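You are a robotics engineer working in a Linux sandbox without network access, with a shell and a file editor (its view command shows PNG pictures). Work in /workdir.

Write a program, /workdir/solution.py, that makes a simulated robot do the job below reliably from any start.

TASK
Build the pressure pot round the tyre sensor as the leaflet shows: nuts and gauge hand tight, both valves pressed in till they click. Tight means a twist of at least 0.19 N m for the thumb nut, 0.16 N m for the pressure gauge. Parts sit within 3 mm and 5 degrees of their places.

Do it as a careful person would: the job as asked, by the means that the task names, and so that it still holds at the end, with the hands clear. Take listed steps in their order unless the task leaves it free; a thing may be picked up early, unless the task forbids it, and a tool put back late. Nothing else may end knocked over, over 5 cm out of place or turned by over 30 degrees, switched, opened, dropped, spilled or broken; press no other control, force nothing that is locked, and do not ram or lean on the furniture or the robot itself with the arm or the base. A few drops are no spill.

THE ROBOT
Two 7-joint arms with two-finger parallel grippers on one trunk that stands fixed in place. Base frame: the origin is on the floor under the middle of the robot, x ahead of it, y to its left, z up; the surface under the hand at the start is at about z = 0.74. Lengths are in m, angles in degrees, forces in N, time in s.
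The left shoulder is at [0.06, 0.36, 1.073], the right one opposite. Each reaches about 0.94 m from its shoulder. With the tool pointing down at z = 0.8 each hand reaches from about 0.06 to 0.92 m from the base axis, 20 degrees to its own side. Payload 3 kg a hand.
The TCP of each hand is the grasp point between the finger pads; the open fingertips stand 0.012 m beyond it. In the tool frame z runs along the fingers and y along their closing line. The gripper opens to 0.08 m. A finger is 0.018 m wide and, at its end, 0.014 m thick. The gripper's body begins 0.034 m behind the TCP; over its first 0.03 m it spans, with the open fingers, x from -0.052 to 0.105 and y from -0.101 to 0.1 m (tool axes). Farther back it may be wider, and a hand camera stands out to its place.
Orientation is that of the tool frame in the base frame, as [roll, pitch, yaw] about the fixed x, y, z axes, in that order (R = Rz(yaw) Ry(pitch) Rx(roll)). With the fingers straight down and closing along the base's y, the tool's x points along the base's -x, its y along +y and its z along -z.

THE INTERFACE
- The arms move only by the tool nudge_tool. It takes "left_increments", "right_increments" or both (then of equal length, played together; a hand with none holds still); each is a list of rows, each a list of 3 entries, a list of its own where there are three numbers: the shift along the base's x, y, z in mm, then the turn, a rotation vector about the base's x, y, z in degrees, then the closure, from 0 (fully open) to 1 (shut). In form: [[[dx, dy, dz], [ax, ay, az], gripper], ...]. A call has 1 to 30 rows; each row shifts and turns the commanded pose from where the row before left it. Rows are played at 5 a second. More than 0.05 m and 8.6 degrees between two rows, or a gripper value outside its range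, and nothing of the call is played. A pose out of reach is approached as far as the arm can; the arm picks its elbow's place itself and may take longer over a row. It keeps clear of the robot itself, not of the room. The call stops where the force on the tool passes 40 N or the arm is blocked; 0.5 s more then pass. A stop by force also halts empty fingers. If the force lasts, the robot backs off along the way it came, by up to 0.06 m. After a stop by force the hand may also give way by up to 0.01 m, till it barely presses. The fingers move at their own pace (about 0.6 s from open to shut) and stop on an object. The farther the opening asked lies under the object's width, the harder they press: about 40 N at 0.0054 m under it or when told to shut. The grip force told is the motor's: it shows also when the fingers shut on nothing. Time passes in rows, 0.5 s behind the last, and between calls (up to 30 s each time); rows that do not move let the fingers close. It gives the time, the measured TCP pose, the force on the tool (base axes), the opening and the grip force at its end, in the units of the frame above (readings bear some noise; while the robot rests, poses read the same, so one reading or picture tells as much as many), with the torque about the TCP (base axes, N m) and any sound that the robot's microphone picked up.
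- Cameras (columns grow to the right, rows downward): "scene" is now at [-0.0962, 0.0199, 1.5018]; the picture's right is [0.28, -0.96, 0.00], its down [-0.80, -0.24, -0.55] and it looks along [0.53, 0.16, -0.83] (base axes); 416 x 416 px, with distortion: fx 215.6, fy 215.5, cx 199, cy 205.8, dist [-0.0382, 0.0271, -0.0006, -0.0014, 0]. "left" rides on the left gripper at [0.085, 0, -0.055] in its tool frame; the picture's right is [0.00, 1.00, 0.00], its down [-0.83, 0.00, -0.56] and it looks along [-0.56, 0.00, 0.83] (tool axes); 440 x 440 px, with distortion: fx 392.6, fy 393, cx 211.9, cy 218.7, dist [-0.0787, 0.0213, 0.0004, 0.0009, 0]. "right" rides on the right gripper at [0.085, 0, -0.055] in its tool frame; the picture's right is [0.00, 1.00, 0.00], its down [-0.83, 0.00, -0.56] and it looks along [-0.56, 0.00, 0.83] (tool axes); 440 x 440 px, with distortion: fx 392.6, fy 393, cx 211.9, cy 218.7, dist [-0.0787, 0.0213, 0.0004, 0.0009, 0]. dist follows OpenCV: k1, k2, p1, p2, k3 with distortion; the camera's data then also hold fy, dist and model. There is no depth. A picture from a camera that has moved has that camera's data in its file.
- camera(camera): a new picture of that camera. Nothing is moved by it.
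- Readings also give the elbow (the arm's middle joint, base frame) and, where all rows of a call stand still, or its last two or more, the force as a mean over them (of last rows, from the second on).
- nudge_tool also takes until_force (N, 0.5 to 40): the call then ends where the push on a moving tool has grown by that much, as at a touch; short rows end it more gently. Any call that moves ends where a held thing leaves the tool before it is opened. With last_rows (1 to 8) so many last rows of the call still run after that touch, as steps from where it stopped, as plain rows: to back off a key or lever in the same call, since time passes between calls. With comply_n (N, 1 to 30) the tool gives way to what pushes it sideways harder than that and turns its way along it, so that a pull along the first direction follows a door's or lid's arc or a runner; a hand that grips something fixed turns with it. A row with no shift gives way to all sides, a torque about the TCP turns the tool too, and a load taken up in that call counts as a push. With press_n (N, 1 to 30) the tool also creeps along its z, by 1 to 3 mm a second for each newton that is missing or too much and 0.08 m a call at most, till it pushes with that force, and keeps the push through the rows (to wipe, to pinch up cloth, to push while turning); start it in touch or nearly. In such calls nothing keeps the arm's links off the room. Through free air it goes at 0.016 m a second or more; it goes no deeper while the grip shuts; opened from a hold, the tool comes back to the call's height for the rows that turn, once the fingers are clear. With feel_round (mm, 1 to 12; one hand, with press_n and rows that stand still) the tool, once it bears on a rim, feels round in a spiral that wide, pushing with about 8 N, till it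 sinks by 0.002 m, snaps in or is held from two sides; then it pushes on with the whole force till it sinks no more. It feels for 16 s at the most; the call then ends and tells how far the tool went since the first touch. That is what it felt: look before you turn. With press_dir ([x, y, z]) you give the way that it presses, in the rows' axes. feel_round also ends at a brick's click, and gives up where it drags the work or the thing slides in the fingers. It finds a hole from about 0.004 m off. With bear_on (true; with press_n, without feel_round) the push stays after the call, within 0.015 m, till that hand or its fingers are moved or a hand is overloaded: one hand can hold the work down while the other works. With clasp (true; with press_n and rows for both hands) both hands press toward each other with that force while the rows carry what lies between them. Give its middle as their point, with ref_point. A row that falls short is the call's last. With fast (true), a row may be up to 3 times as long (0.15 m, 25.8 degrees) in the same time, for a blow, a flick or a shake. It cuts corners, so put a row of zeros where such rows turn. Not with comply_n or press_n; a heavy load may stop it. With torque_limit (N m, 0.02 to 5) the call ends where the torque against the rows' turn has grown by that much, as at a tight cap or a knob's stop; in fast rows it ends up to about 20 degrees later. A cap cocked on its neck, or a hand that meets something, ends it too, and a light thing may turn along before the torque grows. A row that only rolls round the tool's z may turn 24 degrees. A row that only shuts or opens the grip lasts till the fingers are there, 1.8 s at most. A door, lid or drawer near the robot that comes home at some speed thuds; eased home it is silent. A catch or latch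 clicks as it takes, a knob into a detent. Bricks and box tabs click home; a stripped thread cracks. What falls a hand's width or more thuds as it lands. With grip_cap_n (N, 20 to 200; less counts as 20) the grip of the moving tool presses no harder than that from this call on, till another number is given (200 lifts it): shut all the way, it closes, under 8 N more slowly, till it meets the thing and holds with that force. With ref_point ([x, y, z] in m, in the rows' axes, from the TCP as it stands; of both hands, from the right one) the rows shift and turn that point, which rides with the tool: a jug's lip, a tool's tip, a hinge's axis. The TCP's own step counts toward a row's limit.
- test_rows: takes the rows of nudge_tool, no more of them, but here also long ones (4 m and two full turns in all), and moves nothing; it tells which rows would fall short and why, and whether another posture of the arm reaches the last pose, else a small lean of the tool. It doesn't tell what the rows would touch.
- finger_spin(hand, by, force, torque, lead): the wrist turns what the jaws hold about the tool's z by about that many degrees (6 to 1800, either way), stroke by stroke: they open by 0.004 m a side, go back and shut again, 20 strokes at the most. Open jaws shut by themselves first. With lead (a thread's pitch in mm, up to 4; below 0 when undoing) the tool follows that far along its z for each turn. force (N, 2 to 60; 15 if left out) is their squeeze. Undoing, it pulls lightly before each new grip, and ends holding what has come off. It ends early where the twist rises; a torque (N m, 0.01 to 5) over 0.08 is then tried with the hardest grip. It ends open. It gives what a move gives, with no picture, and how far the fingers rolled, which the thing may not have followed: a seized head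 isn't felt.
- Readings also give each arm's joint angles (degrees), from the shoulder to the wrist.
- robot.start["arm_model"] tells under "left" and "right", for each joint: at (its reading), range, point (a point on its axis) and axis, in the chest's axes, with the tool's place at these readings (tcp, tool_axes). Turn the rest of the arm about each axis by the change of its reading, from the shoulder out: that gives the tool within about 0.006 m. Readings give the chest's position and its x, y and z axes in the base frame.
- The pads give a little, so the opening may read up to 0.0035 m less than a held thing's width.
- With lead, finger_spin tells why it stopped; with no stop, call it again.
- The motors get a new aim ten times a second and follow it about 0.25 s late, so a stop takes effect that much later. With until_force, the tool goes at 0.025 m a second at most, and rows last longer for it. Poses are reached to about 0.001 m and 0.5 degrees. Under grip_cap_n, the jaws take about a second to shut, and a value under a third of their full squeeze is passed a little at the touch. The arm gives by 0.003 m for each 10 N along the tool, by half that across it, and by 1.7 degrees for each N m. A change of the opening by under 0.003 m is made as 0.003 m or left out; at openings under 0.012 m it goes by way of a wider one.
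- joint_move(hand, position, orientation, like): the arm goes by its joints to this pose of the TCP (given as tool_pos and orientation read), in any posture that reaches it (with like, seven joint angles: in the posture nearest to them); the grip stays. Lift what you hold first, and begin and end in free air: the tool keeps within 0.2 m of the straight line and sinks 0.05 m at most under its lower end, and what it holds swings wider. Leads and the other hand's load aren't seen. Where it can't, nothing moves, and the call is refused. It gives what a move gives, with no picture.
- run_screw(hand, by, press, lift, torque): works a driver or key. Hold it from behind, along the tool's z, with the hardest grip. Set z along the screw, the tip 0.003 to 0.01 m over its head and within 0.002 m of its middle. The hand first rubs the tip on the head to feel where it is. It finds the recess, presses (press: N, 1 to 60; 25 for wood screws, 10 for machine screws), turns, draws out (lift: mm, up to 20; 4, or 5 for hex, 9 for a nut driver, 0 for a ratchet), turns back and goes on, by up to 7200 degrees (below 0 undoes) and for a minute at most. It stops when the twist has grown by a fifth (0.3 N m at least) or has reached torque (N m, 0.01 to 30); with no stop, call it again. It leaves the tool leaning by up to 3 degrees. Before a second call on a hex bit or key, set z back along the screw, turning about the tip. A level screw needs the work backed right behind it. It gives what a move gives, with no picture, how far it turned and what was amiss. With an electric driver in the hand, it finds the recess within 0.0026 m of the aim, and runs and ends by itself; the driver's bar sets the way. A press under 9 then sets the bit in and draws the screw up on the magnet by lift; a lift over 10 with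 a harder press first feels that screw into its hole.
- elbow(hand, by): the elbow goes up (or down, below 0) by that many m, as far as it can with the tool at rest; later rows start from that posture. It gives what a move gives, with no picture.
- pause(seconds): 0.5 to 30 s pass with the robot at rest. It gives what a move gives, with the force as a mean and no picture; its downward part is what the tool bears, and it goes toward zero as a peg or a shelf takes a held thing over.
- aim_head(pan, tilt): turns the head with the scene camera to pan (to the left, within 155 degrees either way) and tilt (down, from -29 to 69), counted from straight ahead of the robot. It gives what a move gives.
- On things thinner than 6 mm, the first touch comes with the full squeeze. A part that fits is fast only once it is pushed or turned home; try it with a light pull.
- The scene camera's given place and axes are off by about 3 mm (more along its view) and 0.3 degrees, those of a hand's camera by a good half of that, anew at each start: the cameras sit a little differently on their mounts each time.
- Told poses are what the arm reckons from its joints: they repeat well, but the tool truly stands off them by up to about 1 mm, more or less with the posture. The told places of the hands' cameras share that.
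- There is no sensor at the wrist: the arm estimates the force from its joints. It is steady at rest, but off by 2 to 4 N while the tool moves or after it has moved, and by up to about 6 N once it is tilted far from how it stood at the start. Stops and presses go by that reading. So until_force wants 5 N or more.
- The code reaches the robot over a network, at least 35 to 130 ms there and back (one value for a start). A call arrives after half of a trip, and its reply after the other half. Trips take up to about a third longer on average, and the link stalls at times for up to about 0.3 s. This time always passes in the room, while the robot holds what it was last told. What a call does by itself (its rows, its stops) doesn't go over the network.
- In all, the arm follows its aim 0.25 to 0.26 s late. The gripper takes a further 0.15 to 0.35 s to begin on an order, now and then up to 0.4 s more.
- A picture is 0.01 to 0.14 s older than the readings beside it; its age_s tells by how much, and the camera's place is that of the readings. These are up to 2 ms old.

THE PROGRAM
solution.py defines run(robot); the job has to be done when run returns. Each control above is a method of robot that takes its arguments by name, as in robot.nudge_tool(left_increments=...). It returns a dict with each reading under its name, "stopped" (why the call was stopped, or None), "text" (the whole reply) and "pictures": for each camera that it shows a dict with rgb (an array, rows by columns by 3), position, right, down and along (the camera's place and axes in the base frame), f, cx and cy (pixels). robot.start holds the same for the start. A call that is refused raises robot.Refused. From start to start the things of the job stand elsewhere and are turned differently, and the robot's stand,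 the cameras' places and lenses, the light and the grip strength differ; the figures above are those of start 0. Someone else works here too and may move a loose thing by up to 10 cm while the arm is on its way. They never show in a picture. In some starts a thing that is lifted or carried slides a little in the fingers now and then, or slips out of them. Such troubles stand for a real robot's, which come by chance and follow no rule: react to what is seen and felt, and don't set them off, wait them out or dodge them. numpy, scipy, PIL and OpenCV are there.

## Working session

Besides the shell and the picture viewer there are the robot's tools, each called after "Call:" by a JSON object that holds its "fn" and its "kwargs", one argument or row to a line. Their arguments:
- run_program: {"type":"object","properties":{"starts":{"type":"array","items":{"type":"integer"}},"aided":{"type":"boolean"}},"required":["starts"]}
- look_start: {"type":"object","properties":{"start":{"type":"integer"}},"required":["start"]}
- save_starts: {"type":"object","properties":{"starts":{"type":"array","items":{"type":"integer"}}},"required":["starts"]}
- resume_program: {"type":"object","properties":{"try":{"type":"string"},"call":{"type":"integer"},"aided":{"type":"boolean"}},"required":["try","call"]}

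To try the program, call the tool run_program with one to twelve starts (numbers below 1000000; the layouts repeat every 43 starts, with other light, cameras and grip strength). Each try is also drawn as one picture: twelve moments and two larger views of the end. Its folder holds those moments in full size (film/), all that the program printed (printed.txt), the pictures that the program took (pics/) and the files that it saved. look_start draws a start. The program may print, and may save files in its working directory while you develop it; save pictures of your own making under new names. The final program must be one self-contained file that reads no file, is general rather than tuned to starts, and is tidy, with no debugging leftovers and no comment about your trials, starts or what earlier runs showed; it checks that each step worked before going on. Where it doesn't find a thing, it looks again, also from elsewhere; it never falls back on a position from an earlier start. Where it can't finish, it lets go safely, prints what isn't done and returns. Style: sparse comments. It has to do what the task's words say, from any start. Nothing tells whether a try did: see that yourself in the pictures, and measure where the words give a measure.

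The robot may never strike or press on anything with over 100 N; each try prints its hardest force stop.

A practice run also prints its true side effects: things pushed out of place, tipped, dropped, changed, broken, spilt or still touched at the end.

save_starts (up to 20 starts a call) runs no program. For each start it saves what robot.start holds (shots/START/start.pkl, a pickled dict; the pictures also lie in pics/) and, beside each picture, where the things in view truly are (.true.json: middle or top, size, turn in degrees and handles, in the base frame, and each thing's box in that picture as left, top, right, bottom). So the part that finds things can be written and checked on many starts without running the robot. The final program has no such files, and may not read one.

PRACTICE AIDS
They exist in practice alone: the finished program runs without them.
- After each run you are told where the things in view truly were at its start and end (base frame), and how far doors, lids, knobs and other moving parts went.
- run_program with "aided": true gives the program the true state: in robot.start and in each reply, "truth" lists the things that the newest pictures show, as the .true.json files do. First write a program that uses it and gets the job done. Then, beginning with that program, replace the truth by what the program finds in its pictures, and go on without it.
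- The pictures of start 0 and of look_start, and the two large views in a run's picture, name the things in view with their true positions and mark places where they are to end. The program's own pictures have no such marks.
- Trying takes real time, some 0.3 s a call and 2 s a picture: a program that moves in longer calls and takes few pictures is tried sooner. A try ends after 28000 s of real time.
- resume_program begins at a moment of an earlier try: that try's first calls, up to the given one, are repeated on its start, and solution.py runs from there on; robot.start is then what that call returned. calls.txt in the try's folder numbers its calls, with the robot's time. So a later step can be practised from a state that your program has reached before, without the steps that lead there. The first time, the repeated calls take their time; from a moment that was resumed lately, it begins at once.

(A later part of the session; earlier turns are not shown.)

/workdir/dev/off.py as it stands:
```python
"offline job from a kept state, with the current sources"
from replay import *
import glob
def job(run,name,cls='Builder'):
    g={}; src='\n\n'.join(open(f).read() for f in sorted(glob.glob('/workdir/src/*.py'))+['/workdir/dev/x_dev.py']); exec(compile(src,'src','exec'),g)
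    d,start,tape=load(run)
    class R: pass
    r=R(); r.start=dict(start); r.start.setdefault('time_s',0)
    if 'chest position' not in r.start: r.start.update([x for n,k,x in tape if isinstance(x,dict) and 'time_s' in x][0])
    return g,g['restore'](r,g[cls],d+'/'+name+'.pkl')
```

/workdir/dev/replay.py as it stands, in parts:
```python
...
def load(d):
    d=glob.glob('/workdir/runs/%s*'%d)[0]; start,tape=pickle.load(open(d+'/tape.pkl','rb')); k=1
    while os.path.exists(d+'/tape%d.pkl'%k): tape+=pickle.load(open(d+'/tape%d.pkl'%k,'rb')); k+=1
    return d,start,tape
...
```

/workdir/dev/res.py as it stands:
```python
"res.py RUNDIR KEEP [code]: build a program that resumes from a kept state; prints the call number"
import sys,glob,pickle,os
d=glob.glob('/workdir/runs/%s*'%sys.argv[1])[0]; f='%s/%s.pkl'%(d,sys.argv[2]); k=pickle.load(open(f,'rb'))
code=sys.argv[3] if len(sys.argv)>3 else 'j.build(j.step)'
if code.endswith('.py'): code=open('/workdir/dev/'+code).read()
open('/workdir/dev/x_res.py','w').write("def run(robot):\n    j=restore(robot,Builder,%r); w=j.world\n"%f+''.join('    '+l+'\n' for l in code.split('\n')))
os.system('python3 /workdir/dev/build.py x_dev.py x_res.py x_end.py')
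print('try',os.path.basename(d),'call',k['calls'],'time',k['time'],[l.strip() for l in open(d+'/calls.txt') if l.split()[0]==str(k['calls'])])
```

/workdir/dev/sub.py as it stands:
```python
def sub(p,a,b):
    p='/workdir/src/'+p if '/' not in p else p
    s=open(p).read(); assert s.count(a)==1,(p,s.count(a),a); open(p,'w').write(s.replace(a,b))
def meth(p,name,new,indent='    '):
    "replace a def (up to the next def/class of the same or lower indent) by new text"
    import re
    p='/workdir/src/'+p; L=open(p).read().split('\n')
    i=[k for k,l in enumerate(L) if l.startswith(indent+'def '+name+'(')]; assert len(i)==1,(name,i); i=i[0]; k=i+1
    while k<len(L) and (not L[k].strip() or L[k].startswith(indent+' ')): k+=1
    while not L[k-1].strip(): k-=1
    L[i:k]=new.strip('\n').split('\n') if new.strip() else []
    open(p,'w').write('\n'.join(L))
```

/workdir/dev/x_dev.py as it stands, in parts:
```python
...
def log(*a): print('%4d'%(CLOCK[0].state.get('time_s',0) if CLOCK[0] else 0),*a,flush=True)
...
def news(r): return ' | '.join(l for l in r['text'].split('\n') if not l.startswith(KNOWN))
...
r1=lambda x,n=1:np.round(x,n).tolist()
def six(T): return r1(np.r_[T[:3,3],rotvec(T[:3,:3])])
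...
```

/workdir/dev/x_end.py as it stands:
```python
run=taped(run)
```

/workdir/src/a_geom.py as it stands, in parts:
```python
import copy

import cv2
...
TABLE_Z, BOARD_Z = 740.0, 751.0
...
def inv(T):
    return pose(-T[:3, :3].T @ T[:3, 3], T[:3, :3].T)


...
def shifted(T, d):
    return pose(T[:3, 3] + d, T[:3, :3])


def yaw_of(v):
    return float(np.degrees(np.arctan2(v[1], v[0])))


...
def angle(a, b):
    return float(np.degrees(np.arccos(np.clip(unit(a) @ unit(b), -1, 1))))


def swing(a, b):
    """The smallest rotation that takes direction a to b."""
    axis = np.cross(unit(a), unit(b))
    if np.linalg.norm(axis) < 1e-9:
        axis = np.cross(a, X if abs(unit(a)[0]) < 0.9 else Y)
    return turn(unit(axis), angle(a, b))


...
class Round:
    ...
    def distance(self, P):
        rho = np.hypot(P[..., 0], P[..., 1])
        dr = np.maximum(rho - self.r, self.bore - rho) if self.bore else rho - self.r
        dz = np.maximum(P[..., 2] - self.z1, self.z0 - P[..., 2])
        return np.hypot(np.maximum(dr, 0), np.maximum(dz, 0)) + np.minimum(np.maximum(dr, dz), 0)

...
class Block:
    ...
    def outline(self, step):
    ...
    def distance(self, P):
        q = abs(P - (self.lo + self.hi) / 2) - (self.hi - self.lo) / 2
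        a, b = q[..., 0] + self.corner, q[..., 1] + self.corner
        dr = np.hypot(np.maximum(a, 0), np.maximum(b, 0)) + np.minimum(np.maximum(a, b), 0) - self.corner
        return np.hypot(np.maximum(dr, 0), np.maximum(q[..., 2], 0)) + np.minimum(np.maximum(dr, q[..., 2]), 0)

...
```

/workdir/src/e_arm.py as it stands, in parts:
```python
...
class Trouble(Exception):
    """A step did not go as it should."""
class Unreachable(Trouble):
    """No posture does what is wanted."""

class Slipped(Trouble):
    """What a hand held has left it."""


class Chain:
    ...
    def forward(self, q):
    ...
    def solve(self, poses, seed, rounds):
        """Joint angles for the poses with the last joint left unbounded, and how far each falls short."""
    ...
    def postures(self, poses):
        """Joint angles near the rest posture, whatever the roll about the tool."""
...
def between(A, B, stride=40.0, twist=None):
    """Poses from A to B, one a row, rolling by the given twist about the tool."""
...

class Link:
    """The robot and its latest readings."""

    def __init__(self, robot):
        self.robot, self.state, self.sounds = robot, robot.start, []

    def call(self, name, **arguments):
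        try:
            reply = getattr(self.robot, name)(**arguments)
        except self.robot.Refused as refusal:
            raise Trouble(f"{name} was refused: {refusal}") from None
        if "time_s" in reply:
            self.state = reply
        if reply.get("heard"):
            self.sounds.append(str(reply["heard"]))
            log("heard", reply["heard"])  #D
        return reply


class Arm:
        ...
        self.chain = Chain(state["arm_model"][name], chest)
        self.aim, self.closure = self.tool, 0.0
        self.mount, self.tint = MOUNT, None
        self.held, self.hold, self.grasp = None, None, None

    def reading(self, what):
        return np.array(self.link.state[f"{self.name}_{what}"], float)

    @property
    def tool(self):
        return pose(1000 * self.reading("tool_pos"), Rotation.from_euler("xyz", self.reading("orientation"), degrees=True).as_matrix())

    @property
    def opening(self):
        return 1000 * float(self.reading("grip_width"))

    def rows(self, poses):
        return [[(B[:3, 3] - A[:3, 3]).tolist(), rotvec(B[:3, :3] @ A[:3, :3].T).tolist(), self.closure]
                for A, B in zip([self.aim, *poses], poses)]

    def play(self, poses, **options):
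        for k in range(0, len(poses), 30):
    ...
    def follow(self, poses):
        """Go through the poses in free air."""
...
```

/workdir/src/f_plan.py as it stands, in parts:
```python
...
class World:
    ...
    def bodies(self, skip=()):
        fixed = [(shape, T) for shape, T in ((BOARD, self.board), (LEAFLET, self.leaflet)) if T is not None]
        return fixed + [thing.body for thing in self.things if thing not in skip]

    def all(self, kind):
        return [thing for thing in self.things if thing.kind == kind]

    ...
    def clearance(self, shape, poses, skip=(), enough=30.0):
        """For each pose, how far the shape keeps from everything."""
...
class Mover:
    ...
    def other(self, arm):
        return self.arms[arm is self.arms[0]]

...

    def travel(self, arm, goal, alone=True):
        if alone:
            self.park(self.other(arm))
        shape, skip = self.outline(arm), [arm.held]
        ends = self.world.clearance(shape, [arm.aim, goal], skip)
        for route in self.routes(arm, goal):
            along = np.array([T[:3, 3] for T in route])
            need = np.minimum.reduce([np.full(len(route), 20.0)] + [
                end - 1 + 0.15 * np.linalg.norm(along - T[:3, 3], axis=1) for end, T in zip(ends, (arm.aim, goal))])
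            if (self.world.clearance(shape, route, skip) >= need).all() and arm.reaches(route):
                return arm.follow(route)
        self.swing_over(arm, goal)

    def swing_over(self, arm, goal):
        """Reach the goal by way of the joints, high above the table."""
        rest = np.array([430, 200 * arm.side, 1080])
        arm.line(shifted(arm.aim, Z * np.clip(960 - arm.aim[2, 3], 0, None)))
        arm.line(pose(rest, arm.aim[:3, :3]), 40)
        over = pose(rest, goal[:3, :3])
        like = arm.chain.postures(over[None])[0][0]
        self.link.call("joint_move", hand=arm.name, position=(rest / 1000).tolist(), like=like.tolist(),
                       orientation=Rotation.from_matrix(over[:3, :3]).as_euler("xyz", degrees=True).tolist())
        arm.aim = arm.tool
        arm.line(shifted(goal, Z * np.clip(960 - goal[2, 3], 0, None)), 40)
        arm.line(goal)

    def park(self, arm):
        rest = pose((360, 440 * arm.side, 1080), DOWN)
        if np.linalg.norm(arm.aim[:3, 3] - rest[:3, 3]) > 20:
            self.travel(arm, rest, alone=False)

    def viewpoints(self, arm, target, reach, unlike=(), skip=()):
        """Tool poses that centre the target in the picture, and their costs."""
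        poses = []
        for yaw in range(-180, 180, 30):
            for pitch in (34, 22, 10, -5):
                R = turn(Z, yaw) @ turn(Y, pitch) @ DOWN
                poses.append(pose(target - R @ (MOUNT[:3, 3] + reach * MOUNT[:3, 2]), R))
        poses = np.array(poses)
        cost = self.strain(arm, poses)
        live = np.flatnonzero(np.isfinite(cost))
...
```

```bash
cd /workdir/dev; cat > jq2.py <<'E'
"how well a local solver foretells the joints"
import sys,glob,pickle
from off import *
g={}
exec(compile('\n\n'.join(open(f).read() for f in sorted(glob.glob('/workdir/src/*.py'))+['/workdir/dev/x_dev.py']),'src','exec'),g)
from scipy.spatial.transform import Rotation
pose,turn=g['pose'],g['turn']
for run in sys.argv[1:]:
  d,start,tape=load(run)
  model=start.get('arm_model') or pickle.load(open(glob.glob(d+'/k*.pkl')[0],'rb'))['arm_model']
  last=start if 'time_s' in start else None
  for n,k,r in tape:
    if isinstance(r,str) or 'time_s' not in r: continue
    for h in('left','right'):
        if h+'_increments' in k and last and not r['stopped'] or (h+'_increments' in k and last and len(k[h+'_increments'])>8):
            ch=g['Chain'](model[h],pose(1000*np.array(r['chest position']),np.array(r['chest axes']).T))
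            q=np.array(last[h+'_joint angles'])[None]; q0=q.copy()
            R,p,_,_=ch.forward(q); T=pose(p[0],R[0]); m6=1e3
            for sh,ro,_ in k[h+'_increments']:
                for _ in range(2):
                    T=pose(T[:3,3]+np.array(sh)/2,turn(np.array(ro)/2)@T[:3,:3]); q,s=ch.solve(T[None],q,3); m6=min(m6,abs(q[0,5]))
            real=np.array(r[h+'_joint angles'])
            if abs(real-q0).max()>25: print(run,'%4.0f'%r['time_s'],h[0],'from',q0[0].round().astype(int),'real',real.round().astype(int),'err',(q[0]-real).round().astype(int),'min|q6| %.0f'%m6)
    last=r
E
python3 jq2.py 025 026 022 020
```

```text
025    2 r from [ 10  -5   5 124   1  61  14] real [ -3 -46 -11 157  -8  68  -8] err [0 0 0 0 0 0 0] min|q6| 61
025    4 l from [  9   2   5 126   0  51  14] real [ -4 -46 -10 157  -8  68  -8] err [0 0 0 0 0 0 0] min|q6| 51
025    8 r from [ -3 -46 -10 157  -8  68  -8] real [ 7 24 -1 96  4 94  5] err [0 0 0 0 0 0 0] min|q6| 68
025   11 r from [ 7 24 -1 96  4 94  5] real [-1 40 -6 73 30 90 47] err [0 0 0 0 0 0 0] min|q6| 90
025   15 r from [13 44  0 68 32 81 64] real [ 16  15   2 114  37  65  58] err [ 1  0 -1  0  0  0  0] min|q6| 65
025   18 r from [ 16  15   2 114  37  65  58] real [  2 -47 -15 157 -11  69  -5] err [-1  0  1  0  1  0 -1] min|q6| 62
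025   21 l from [ -4 -46 -10 157  -8  68  -8] real [12 30  6 87  6 96 17] err [0 0 0 0 0 0 0] min|q6| 68
025   23 l from [12 30  6 87  6 96 17] real [ 5 40  1 72 30 84 58] err [ 0  1  0 -1  0  1  0] min|q6| 84
025   28 l from [-10  45  -4  63  27  96  44] real [ -9  15  -6 111  25  81  35] err [0 0 0 0 0 0 0] min|q6| 81
025   44 l from [10 33  6 93 32 67 59] real [ 33  22   0 113  -6  44  67] err [0 0 0 0 0 0 0] min|q6| 43
025   50 l from [ 33  22   0 113  -6  44  67] real [ 12 -49 -24 157 -19  71   2] err [-1  1  1  0  1  0 -1] min|q6| 42
025   53 r from [  2 -46 -15 157 -11  69  -4] real [15 43 -3 91  9 80  9] err [ 1  0 -1  0  1  0 -1] min|q6| 61
025   54 r from [15 43 -3 91  9 80  9] real [ 24  19  -7 136   2  20  17] err [ 0  0  0 -1  0  1  0] min|q6| 21
025   60 r from [ 24  19  -7 136   2  20  17] real [  6  21  10 144   3   2 -17] err [0 0 0 0 0 0 0] min|q6| 1
025   74 r from [  8  24   7 140   2   3 -16] real [-33  70  66 115 104   8  -4] err [ -9  29  16   4 -37 -27  15] min|q6| 0
025   91 r from [-40  68  67 122  99  11   0] real [ -3  25  36 125   5  18 -83] err [ 1  0 -1  0  0  0  0] min|q6| 2
025   95 r from [ -3  25  36 125   5  18 -83] real [   2   39   37  108  -33   44 -153] err [-1  0  0  0 -1  0  0] min|q6| 19
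026   49 l from [ 33  21   0 113  -6  44  67] real [ 12 -49 -24 157 -19  71   2] err [-1  1  1  0  1  0 -1] min|q6| 42
026   52 r from [  2 -46 -15 157 -11  69  -4] real [15 43 -3 91  9 80  8] err [ 1  0 -1  0  1  0  0] min|q6| 61
026   54 r from [15 43 -3 91  9 80  8] real [ 24  19  -7 136   2  20  16] err [0 0 0 0 0 0 0] min|q6| 20
026   59 r from [ 24  19  -7 136   2  20  16] real [  7  21   8 143   2   3 -16] err [ 0  0  0  0  0 -1  0] min|q6| 2
026   75 r from [  8  24   8 140   2   2 -16] real [ -27   66   45  120  -72  -27 -183] err [ 4 -3 -4 -1 -2 -3  4] min|q6| 0
022  203 r from [  4  57  52  87 -48  61 -82] real [-142   63  137  154  -38   83   21] err [-6 -4  4  1  4 -4 -5] min|q6| 46
022  206 l from [ 12 -48 -24 156 -19  71   2] real [ 22  38 -18  98  30  78  20] err [ 1  0 -2  0  1  0 -1] min|q6| 61
022  208 l from [ 22  38 -18  98  30  78  20] real [ 49  18 -29 135  12  27  41] err [-1  0  1  0 -1  0  1] min|q6| 27
022  212 l from [ 49  18 -29 135  12  27  41] real [ 29  24 -12 130  12  27 -18] err [ 1  0 -1  0  1  1  0] min|q6| 27
022  228 l from [ 28  26 -11 130  12  26 -18] real [  18   40    9  101  -10   39 -148] err [0 0 0 1 0 0 0] min|q6| 27
020   93 r from [-48  91  78 127  57 -14  26] real [-18  32  50 124 -22  21 -64] err [ 1  0 -1  0  2  0 -1] min|q6| 0
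020   97 r from [-18  32  50 124 -22  21 -64] real [ -11   48   52  107  -48   51 -145] err [-1  1  1  0 -2  1  1] min|q6| 22
020  124 r from [ -11   47   52  106  -48   51 -145] real [-40  20  44 144  35  25   2] err [-1  0  1  0  0  0  0] min|q6| 18
020  126 r from [-40  20  44 144  35  25   2] real [-41  18  32 143  44  36  42] err [-1  0  1  0 -1  0  1] min|q6| 26
020  129 r from [-41  18  32 143  44  36  42] real [ -4  10  10 150 -20  19  84] err [-1  0  1  0  0  0  0] min|q6| 17
020  139 r from [ -4  10  10 150 -20  19  84] real [ -26   16   36  135  -23   51 -149] err [ 1  0 -1 -1  0  1  0] min|q6| 21
020  141 r from [ -26   16   36  135  -23   51 -149] real [ -29   27   37  130  -33   52 -181] err [ 1  0 -1  0  1  0 -1] min|q6| 51
020  155 r from [ -30   27   36  134  -35   49 -181] real [  28   48   27  106 -122   67  -38] err [ 1  0 -1  0  0 -1  0] min|q6| 29
020  178 r from [  32   46   27  111 -120   71  -34] real [  5  57  51  87 -48  60 -82] err [ 0  0  0  0 -1  0  0] min|q6| 45
020  202 r from [  4  57  52  87 -48  61 -82] real [-142   63  137  154  -38   83   21] err [-7 -4  4  1  4 -4 -5] min|q6| 46
020  206 l from [ 12 -48 -24 156 -19  71   2] real [ 22  37 -18  98  30  78  20] err [ 2  1 -2  0  1  1  0] min|q6| 61
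020  208 l from [ 22  37 -18  98  30  78  20] real [ 49  18 -29 135  11  27  42] err [-1  0  1  0 -1  0  1] min|q6| 26
```

```bash
cd /workdir/dev; cat > e1.py <<'E'
from sub import *
meth('e_arm.py','reaches','''
    def track(self, poses, q=None):
        """The joint angles with which the arm would follow these poses, or None if it cannot."""
        path = [self.joints if q is None else q]
        for T in poses:
            q, short = self.chain.solve(T[None], path[-1], 3)
            if short[0] > 6 or not self.chain.low[6] + 2 < q[0, 6] < self.chain.high[6] - 2:
                return None
            path.append(q[0])
        return np.array(path)

    def easiest(self, T):
        return self.chain.postures(T[None])[0][0]

    def raise_elbow(self):
        easy, real = self.chain.forward(np.array([self.easiest(self.aim), self.joints]))[2][:, 3, 2]
        if easy - real > 25:
            self.link.call("elbow", hand=self.name, by=float(easy - real) / 1000)
            log("elbow", r1(easy - real), r1(self.joints, 0), r1(self.easiest(self.aim), 0), six(inv(self.aim) @ self.tool))  #D
            self.aim = self.tool

    def jump(self, T):
        """Go by the joints to the easiest posture for a pose."""
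        self.link.call("joint_move", hand=self.name, position=(T[:3, 3] / 1000).tolist(), like=self.easiest(T).tolist(),
                       orientation=Rotation.from_matrix(T[:3, :3]).as_euler("xyz", degrees=True).tolist())
        log("jump", r1(self.joints, 0), r1(self.easiest(T), 0), six(inv(T) @ self.tool), news(self.link.state))  #D
        self.aim = self.tool
''')
sub('e_arm.py','''    @property
    def opening(self):''','''    @property
    def joints(self):
        return self.reading("joint angles")

    @property
    def opening(self):''')
meth('f_plan.py','strain','''
    def limb_room(self, arm, q):
        """For each posture, how far the middle of the wrist and the forearm keeps from everything."""
        points = arm.chain.forward(q)[2]
        forearm = points[:, 4, None] + np.linspace(0, 0.6, 4)[:, None] * (points[:, 3] - points[:, 4])[:, None]
        return np.minimum(distance(forearm, self.world.bodies()), forearm[..., 2] - TABLE_Z).min(1)

    def strain(self, arm, poses):
        q, short = arm.chain.postures(poses)
        return np.where(self.limb_room(arm, q) > 85, arm.chain.strain(q, short), np.inf)
''')
meth('f_plan.py','routes','''
    def routes(self, start, goal):
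        twist = yaw_of((swing(start[:3, 2], goal[:3, 2]) @ start[:3, :3]).T @ goal[:3, 0])
        for height in (0, 860, 900, 950, 1010, 1080):
            if 0 < height < min(start[2, 3], goal[2, 3]) + 10:
                continue
            up, over = (raised(T, height) for T in (start, goal))
            for roll in (twist, twist - np.copysign(360, twist)):
                yield ((between(start, up, 30) if height > start[2, 3] else []) + between(up, over, twist=roll)
                       + (between(over, goal, 25) if height > goal[2, 3] else []))

    def find_route(self, arm, start, q, goal):
        """Poses that lead to the goal clear of everything and leave the arm in an easy posture, or None."""
        shape, skip = self.outline(arm), [arm.held]
        ends = self.world.clearance(shape, [start, goal], skip)
        easy = arm.chain.forward(arm.easiest(goal)[None])[2][0]
        for route in self.routes(start, goal):
            along = np.array([T[:3, 3] for T in route])
            need = np.minimum.reduce([np.full(len(route), 20.0)] + [
                end - 1 + 0.15 * np.linalg.norm(along - T[:3, 3], axis=1) for end, T in zip(ends, (start, goal))])
            path = arm.track(route, q) if (self.world.clearance(shape, route, skip) >= need).all() else None
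            if path is not None:
                room, last = self.limb_room(arm, path), arm.chain.forward(path[-1:])[2][0]
                if room.min() > min(75, room[0] - 5) and np.linalg.norm(last[4] - easy[4]) < 45 and last[3, 2] > easy[3, 2] - 70:
                    return route
        return None
''')
meth('f_plan.py','travel','''
    def travel(self, arm, goal, alone=True):
        if alone:
            self.park(self.other(arm))
        arm.raise_elbow()
        steep = angle(goal[:3, 2], -Z) > 40 and angle(goal[:3, 2], arm.aim[:3, 2]) > 25
        route = None if steep else self.find_route(arm, arm.aim, arm.joints, goal)
        if route:
            arm.follow(route)
        else:
            self.swing_over(arm, goal)
''')
meth('f_plan.py','swing_over','''
    def swing_over(self, arm, goal):
        """Reach the goal by way of the joints, high above the table."""
        rises = [between(arm.aim, shifted(raised(arm.aim, height), -back * X), 30) for height in (1060, 1010) for back in (0, 60, -60)]
        rise = next((poses for poses in rises if arm.track(poses) is not None and self.lifts_clear(arm, poses)), None)
        if rise is None:
            raise Unreachable(f"the {arm.name} hand cannot be lifted from there")
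        arm.follow(rise)
        for height, back in itertools.product((1060, 1010), (60, 0, 120, -60)):
            over = shifted(raised(goal, height), -back * X)
            if np.isfinite(self.strain(arm, over[None])[0]) and self.swings_clear(arm, arm.easiest(over)):
                if self.find_route(arm, over, arm.easiest(over), goal):
                    with contextlib.suppress(Refusal):
                        arm.jump(over)
                        route = self.find_route(arm, arm.aim, arm.joints, goal)
                        if route:
                            return arm.follow(route)
        raise Unreachable(f"the {arm.name} hand finds no way there")

    def lifts_clear(self, arm, poses):
        room = self.world.clearance(self.outline(arm), [arm.aim, *poses], [arm.held])
        return room.min() >= min(room[0] - 1, 15)

    def swings_clear(self, arm, q):
        R, p = arm.chain.forward(np.linspace(arm.joints, q, 16))[:2]
        return self.world.clearance(self.outline(arm), [pose(*stand) for stand in zip(p, R)], [arm.held], 40).min() >= 40
''')
sub('e_arm.py','''class Slipped(Trouble):''','''class Refusal(Trouble):
    """The robot did not take a call."""


class Slipped(Trouble):''')
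sub('e_arm.py','raise Trouble(f"{name} was refused','raise Refusal(f"{name} was refused')
sub('e_arm.py','''class Link:''','''def raised(T, height):
    return shifted(T, Z * max(0, height - T[2, 3]))


class Link:''')
sub('a_geom.py','import copy\n','import contextlib\nimport copy\nimport itertools\n')
E
python3 e1.py && python3 res.py 025 k00_step
```

```text
try 025_start1 call 25 time 44.4 ['25 44.5 s camera']
```

Call:
{"fn": "resume_program", "kwargs": {
  "try": "025_start1",
  "call": 25
}}

```text
start 1: the program ran to its end; ended at 531 s after 275 calls; force stops 0; side effects: pot lid is still touched; picture: runs/027_start1/film.png
truly, at the start (base frame, m): pot base middle [0.637, 0.066, 0.804], turned -91.0 degrees; sealed tyre sensor middle [0.563, 0.219, 0.764], turned 65.0 degrees; rubber seal middle [0.735, 0.395, 0.761], turned -91.0 degrees; pot tube middle [0.718, 0.233, 0.778], turned 6.0 degrees; rubber seal middle [0.585, 0.397, 0.761], turned -91.0 degrees; pot lid middle [0.733, -0.125, 0.773], turned -91.0 degrees; thick washer middle [0.61, -0.084, 0.76], turned -91.0 degrees; thick washer middle [0.61, -0.139, 0.76], turned -91.0 degrees; thick washer middle [0.609, -0.194, 0.76], turned -91.0 degrees; thumb nut middle [0.498, -0.248, 0.758], turned 89.0 degrees; thumb nut middle [0.517, -0.007, 0.758], turned 40.0 degrees; thumb nut middle [0.652, -0.307, 0.758], turned 127.0 degrees; pressure gauge middle [0.739, -0.265, 0.776], turned -91.0 degrees; filler valve middle [0.497, -0.315, 0.76], turned 36.0 degrees; safety valve middle [0.57, -0.209, 0.76], turned 27.0 degrees; beige parts board middle [0.647, 0.066, 0.753], turned -91.0 degrees
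truly, at the end (base frame, m): pot base middle [0.637, 0.066, 0.804], turned -91.0 degrees; sealed tyre sensor middle [0.659, 0.067, 0.79], turned -90.0 degrees; rubber seal middle [0.644, 0.071, 0.841], turned -58.0 degrees; pot tube middle [0.647, 0.065, 0.799], turned -67.0 degrees; rubber seal middle [0.647, 0.067, 0.769], turned 90.0 degrees; pot lid middle [0.657, 0.066, 0.872], turned -96.0 degrees; thick washer middle [0.61, -0.084, 0.76], turned -91.0 degrees; thick washer middle [0.61, -0.139, 0.76], turned -91.0 degrees; thick washer middle [0.609, -0.194, 0.76], turned -91.0 degrees; thumb nut middle [0.498, -0.248, 0.758], turned 89.0 degrees; thumb nut middle [0.517, -0.007, 0.758], turned 40.0 degrees; thumb nut middle [0.652, -0.307, 0.758], turned 127.0 degrees; pressure gauge middle [0.739, -0.265, 0.776], turned -91.0 degrees; filler valve middle [0.569, 0.122, 0.793], turned 145.0 degrees; safety valve middle [0.568, 0.012, 0.788], turned -98.0 degrees; beige parts board middle [0.647, 0.066, 0.753], turned -91.0 degrees
.2, 0.3, -0.2, 0.0, -0.0, -0.0]
 314 lower False [0.1, 0.3, 1.0] [-0.2, 0.1, -0.3]
 325 base 0.78 [0.1, -0.1, 0.1, -0.0, 0.0, 0.1]
 325 inspect 0.77 [-0.5, 0.8, 0.3, 0.0, -0.1, 0.0]
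 325 STEP 3 seal
 350 fetched left 2.3 open 7.3 [52.2, -5.5, 12.8, 120.4, -133.8, -0.0]
 356 grip 0.52 [-0.4, -0.4, 0.8, 1.6, 1.0, 0.1] 7.3
 356 base 0.7 [-0.2, -0.3, -0.4, 0.1, 0.1, -0.0]
 357 grip 0.52 [-0.2, -0.1, -0.0, 0.3, -0.2, 0.1] 7.3
 357 base 0.73 [-0.2, -0.2, 0.1, 0.0, 0.1, -0.0]
 365 lower False [-0.6, 0.0, 18.8] [0.0, 1.1, -0.2]
 365 grip 0.48 [-0.1, -0.0, 0.1, 0.1, -0.1, 0.0] 7.3
 365 base 0.65 [0.5, 0.8, 0.2, -0.1, -0.1, 0.4]
 371 lower False [0.5, 0.3, 10.3] [0.8, -0.5, 1.3]
 383 base 0.72 [-0.4, -0.2, 0.1, 0.1, 0.0, -0.3]
 383 inspect 0.65 [0.8, -1.6, 6.0, 5.1, 1.2, -0.0]
 383 STEP 4 tube
 405 fetched left 2.1 open 5.4 [-34.4, 38.2, 54.0, 64.5, -168.0, -0.0]
 409 grip 0.53 [-0.9, 0.4, -0.4, -0.1, -0.2, -0.2] 5.4
 409 base 0.7 [-0.4, 0.2, 0.1, -0.0, 0.0, -0.0]
 410 grip 0.51 [-0.1, 0.1, 0.1, 0.1, 0.1, -0.0] 5.4
 410 base 0.7 [0.2, -0.1, 0.1, -0.0, 0.0, -0.0]
 419 lower False [0.8, 0.4, 9.2] [0.5, 0.0, 1.3]
 419 grip 0.57 [-0.0, -0.0, 0.0, -0.1, 0.0, -0.0] 5.4
 419 base 0.62 [0.2, -0.7, -0.4, -0.1, 0.1, 0.0]
 424 lower False [0.0, 0.8, 1.1] [-0.5, 1.8, 1.7]
 434 base 0.73 [0.0, 0.4, -0.1, 0.0, -0.1, 0.0]
 434 inspect 0.58 [0.1, -1.0, 0.9, -0.3, -0.0, 0.0]
 434 STEP 5 seal
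 453 fetched left 0.5 open 6.1 [51.3, 10.9, 12.8, 113.3, 139.9, 0.0]
 457 grip 0.44 [-2.9, 0.1, 1.4, -1.3, 0.6, -0.7] 6.1
 457 base 0.6 [-0.0, -0.6, -0.1, -0.0, -0.0, -0.1]
 458 grip 0.48 [-3.1, -0.3, 2.4, -1.2, -1.0, -0.6] 6.1
 458 base 0.63 [0.1, 0.6, 0.4, 0.0, 0.1, 0.3]
 464 lower False [-0.1, -0.3, 10.8] [-0.4, 1.5, 3.7]
 464 grip 0.24 [0.3, 0.1, 1.1, -0.2, -2.0, -0.2] 6.3
 464 base 0.64 [-0.0, -0.1, 0.1, 0.0, 0.1, 0.0]
 467 lower True [0.5, 0.3, 7.0] [-0.6, -0.3, 1.6]
 477 base 0.7 [0.1, 0.4, 0.0, 0.1, -0.1, -0.2]
 477 inspect 0.24 [-0.5, 0.7, -1.5, 4.9, 0.4, 0.0]
 477 STEP 6 lid
 502 fetched right 1.2 open 31.0 [0.0, 0.0, 24.0, 155.9, -90.0, 0.0]
 505 grip 0.65 [-0.1, -0.0, -0.3, -0.1, 0.0, -0.1] 31.0
 505 base 0.77 [1.0, 0.6, 0.1, 0.0, -0.0, 0.0]
 507 grip 0.68 [0.0, -0.0, -0.0, -0.0, 0.0, -0.1] 31.0
 508 grip 0.64 [0.9, 0.0, 0.3, -0.0, -2.8, 0.1] 30.3
 513 lower True [-0.1, 0.0, 28.1] [-0.3, -2.1, 0.2]
 530 feel the right tool went since the first touch: [0.0024, -0.0002, -0.0001]
CRASH Trouble('the lid does not go in') slide_on:1563 < fit_on_rods:1677 < build:1699 < run:1757 < run:1746
```

```bash
cd /workdir; cat runs/027_start1/printed.txt | head -70; ls runs/027_start1 | tr '\n' ' '
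```

```text
  44 STEP 0 safety valve
  70 fetched right 3.5 open 18.4 [-7.0, 0.0, 32.7, 148.3, -0.0, 102.0]
  77 jump [20.0, -3.0, 13.0, 136.0, 110.0, 42.0, 48.0] [30.0, -3.0, 2.0, 136.0, 110.0, 41.0, 48.0] [0.0, 0.1, 0.3, 0.1, -0.1, 0.1] 
  79 grip 0.73 [-0.8, -0.0, 0.4, -0.1, -1.2, -0.3] 18.4
  79 base 0.82 [0.7, 0.4, 0.7, -0.1, 0.0, 0.1]
  80 grip 0.72 [-0.2, -0.0, 0.2, -0.1, -0.2, -0.3] 18.4
  80 base 0.82 [-0.0, -0.0, 0.0, -0.0, 0.0, -0.0]
  85 lower True [0.0, 0.0, 7.7] [-2.7, 3.4, 1.5]
 102 feel the right tool went since the first touch: [0.0009, -0.0023, -0.0078]
 102 grip 0.44 [2.4, 0.2, 1.0, 0.1, -5.7, 0.4] 18.4
 102 depth 1.0
 119 short [-2.1, 2.0, 2.7, 0.6, -0.3, -0.4] None
 119 base 0.67 [0.2, 0.5, -0.8, 0.0, -0.1, 0.2]
 119 lean 0.61 [1.9, -0.9, 0.0] [-0.0, -0.1, 5.4, 3.1, -0.5, -0.0]
 127 touch [2.1, -0.9, 7.4] [-1.2, -1.1, 1.8]
 134 heard snap
 134 push 3 15.5 6 [0.1, -0.1, 1.8] [-0.6, -0.9, 13.6]
 137 STEP 1 filler valve
 208 short [2.9, -1.9, -0.6, 0.2, -0.2, 0.2] None
 227 fetched right 7.5 open 16.5 [-7.0, 0.0, 26.2, 148.3, -0.0, 102.0]
 234 jump [12.0, 17.0, 50.0, 119.0, -101.0, 63.0, -56.0] [9.0, 18.0, 53.0, 119.0, -102.0, 64.0, -56.0] [0.3, -0.3, -0.1, -0.1, 0.0, -0.0] 
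 236 grip 0.51 [-0.1, -0.0, -0.9, 0.0, -0.4, 0.1] 16.5
 236 base 0.76 [-0.5, -0.2, 0.6, 0.1, 0.1, -0.1]
 237 grip 0.63 [-0.1, -0.0, -0.1, -0.1, 1.8, -0.3] 16.5
 237 base 0.77 [0.1, 0.0, -0.2, 0.0, 0.0, -0.0]
 242 lower True [0.2, -0.0, 9.9] [-0.1, 0.9, 3.1]
 250 feel the right tool went since the first touch: [0.0002, -0.0006, -0.004] | stopped in row 1 (right hand): it sank and bears again, or is held from two sides; the commanded pose is now the measured one
 250 grip 0.63 [0.3, 0.0, -0.3, 0.1, -1.0, 0.3] 16.5
 250 depth 6.3
 258 base 0.76 [0.5, 0.5, 0.4, 0.0, -0.1, 0.1]
 258 lean 0.77 [1.5, -1.5, 0.0] [-0.0, 0.0, 5.6, 1.8, 1.8, -0.0]
 267 touch [2.0, -1.2, 6.5] [-1.0, 0.1, 0.6]
 273 heard snap
 273 push 3 17.8 6 [0.6, -0.6, 1.3] [1.0, -0.4, 13.7]
 276 STEP 2 sensor
 279 elbow 62.8 [24.0, 44.0, 24.0, 89.0, -21.0, 51.0, -95.0] [31.0, 42.0, 15.0, 90.0, -13.0, 50.0, -99.0] [-0.3, 0.2, -0.5, -0.1, -0.2, -0.0]
 303 fetched left 5.1 open 66.1 [7.5, 0.0, 19.0, 180.0, -0.0, 0.0]
 309 grip 0.34 [-0.6, 0.1, 1.9, 0.1, 0.3, 0.2] 65.8
 309 base 0.63 [-1.1, -0.8, -0.5, 0.0, -0.1, -0.3]
 310 grip 0.37 [-0.1, -0.2, 0.9, -0.1, -2.3, -0.1] 65.8
 310 base 0.59 [-0.2, 0.3, -0.2, 0.0, -0.0, -0.0]
 314 lower False [0.1, 0.3, 1.0] [-0.2, 0.1, -0.3]
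 325 base 0.78 [0.1, -0.1, 0.1, -0.0, 0.0, 0.1]
 325 inspect 0.77 [-0.5, 0.8, 0.3, 0.0, -0.1, 0.0]
 325 STEP 3 seal
 350 fetched left 2.3 open 7.3 [52.2, -5.5, 12.8, 120.4, -133.8, -0.0]
 356 grip 0.52 [-0.4, -0.4, 0.8, 1.6, 1.0, 0.1] 7.3
 356 base 0.7 [-0.2, -0.3, -0.4, 0.1, 0.1, -0.0]
 357 grip 0.52 [-0.2, -0.1, -0.0, 0.3, -0.2, 0.1] 7.3
 357 base 0.73 [-0.2, -0.2, 0.1, 0.0, 0.1, -0.0]
 365 lower False [-0.6, 0.0, 18.8] [0.0, 1.1, -0.2]
 365 grip 0.48 [-0.1, -0.0, 0.1, 0.1, -0.1, 0.0] 7.3
 365 base 0.65 [0.5, 0.8, 0.2, -0.1, -0.1, 0.4]
 371 lower False [0.5, 0.3, 10.3] [0.8, -0.5, 1.3]
 383 base 0.72 [-0.4, -0.2, 0.1, 0.1, 0.0, -0.3]
 383 inspect 0.65 [0.8, -1.6, 6.0, 5.1, 1.2, -0.0]
 383 STEP 4 tube
 405 fetched left 2.1 open 5.4 [-34.4, 38.2, 54.0, 64.5, -168.0, -0.0]
 409 grip 0.53 [-0.9, 0.4, -0.4, -0.1, -0.2, -0.2] 5.4
 409 base 0.7 [-0.4, 0.2, 0.1, -0.0, 0.0, -0.0]
 410 grip 0.51 [-0.1, 0.1, 0.1, 0.1, 0.1, -0.0] 5.4
 410 base 0.7 [0.2, -0.1, 0.1, -0.0, 0.0, -0.0]
 419 lower False [0.8, 0.4, 9.2] [0.5, 0.0, 1.3]
 419 grip 0.57 [-0.0, -0.0, 0.0, -0.1, 0.0, -0.0] 5.4
 419 base 0.62 [0.2, -0.7, -0.4, -0.1, 0.1, 0.0]
 424 lower False [0.0, 0.8, 1.1] [-0.5, 1.8, 1.7]
 434 base 0.73 [0.0, 0.4, -0.1, 0.0, -0.1, 0.0]
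 434 inspect 0.58 [0.1, -1.0, 0.9, -0.3, -0.0, 0.0]
 434 STEP 5 seal
 453 fetched left 0.5 open 6.1 [51.3, 10.9, 12.8, 113.3, 139.9, 0.0]
00_102.jpg 00_79.jpg 00_80.jpg 00_lean.jpg 01_236.jpg 01_237.jpg 01_250.jpg 01_lean.jpg 02_309.jpg 02_310.jpg 02_in.jpg 03_356.jpg 03_357.jpg 03_365.jpg 03_in.jpg 04_409.jpg 04_410.jpg 04_419.jpg 04_in.jpg 05_457.jpg 05_458.jpg 05_464.jpg 05_in.jpg 06_505.jpg 06_507.jpg 06_508.jpg calls.txt film film.png k00_over.pkl k00_press.pkl k00_step.pkl k01_over.pkl k01_press.pkl k01_step.pkl k02_over.pkl k02_step.pkl k03_over.pkl k03_step.pkl k04_over.pkl k04_step.pkl k05_over.pkl k05_step.pkl k06_over.pkl k06_step.pkl pics printed.txt solution.py tape.pkl 
```

View /workdir/runs/027_start1/film.png

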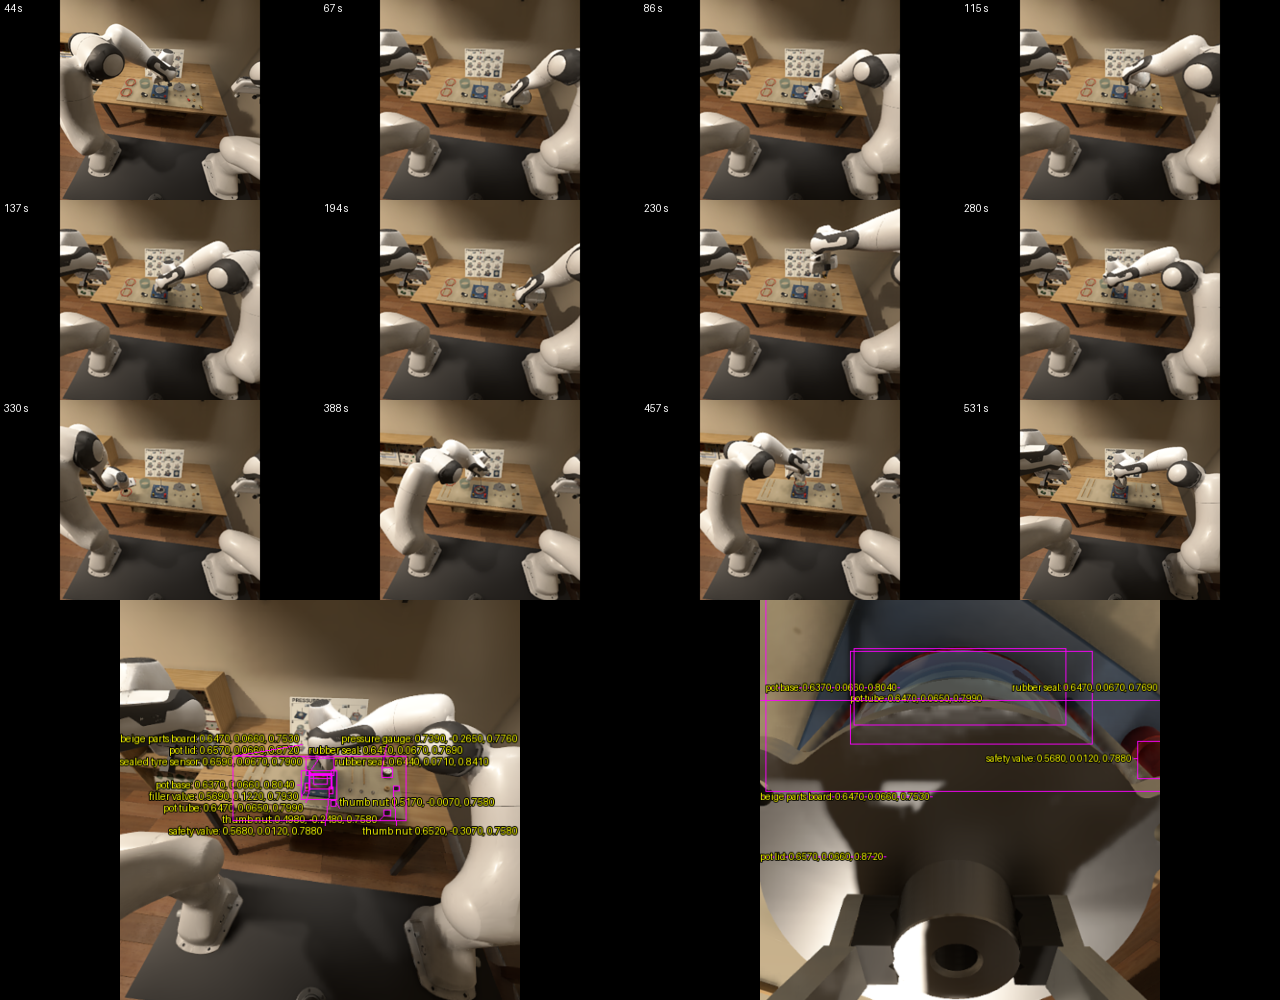

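```bash
cd /workdir; cat > dev/mj.py <<'E'
"mj.py RUN name...: montage of snaps -> v/m.jpg"
import sys,glob,cv2,numpy as np
d=glob.glob('/workdir/runs/%s*'%sys.argv[1])[0]; L=[]
n=len(sys.argv)-2; c=1 if n==1 else 2 if n<=4 else 3; s={1:880,2:660,3:500}[c]
for f in sys.argv[2:]:
    im=cv2.imread(d+'/'+f+('' if '.' in f else '.jpg')); im=cv2.resize(im,(s,s),interpolation=cv2.INTER_AREA); cv2.putText(im,f,(5,18),0,.6,(0,255,255),2); L.append(im)
while len(L)%c: L.append(L[0]*0)
cv2.imwrite('/workdir/v/m.jpg',np.vstack([np.hstack(L[k:k+c]) for k in range(0,len(L),c)]))
E
python3 dev/mj.py 027 03_356 03_365 03_in 05_457 05_464 05_in
```

```text
(no output)
```

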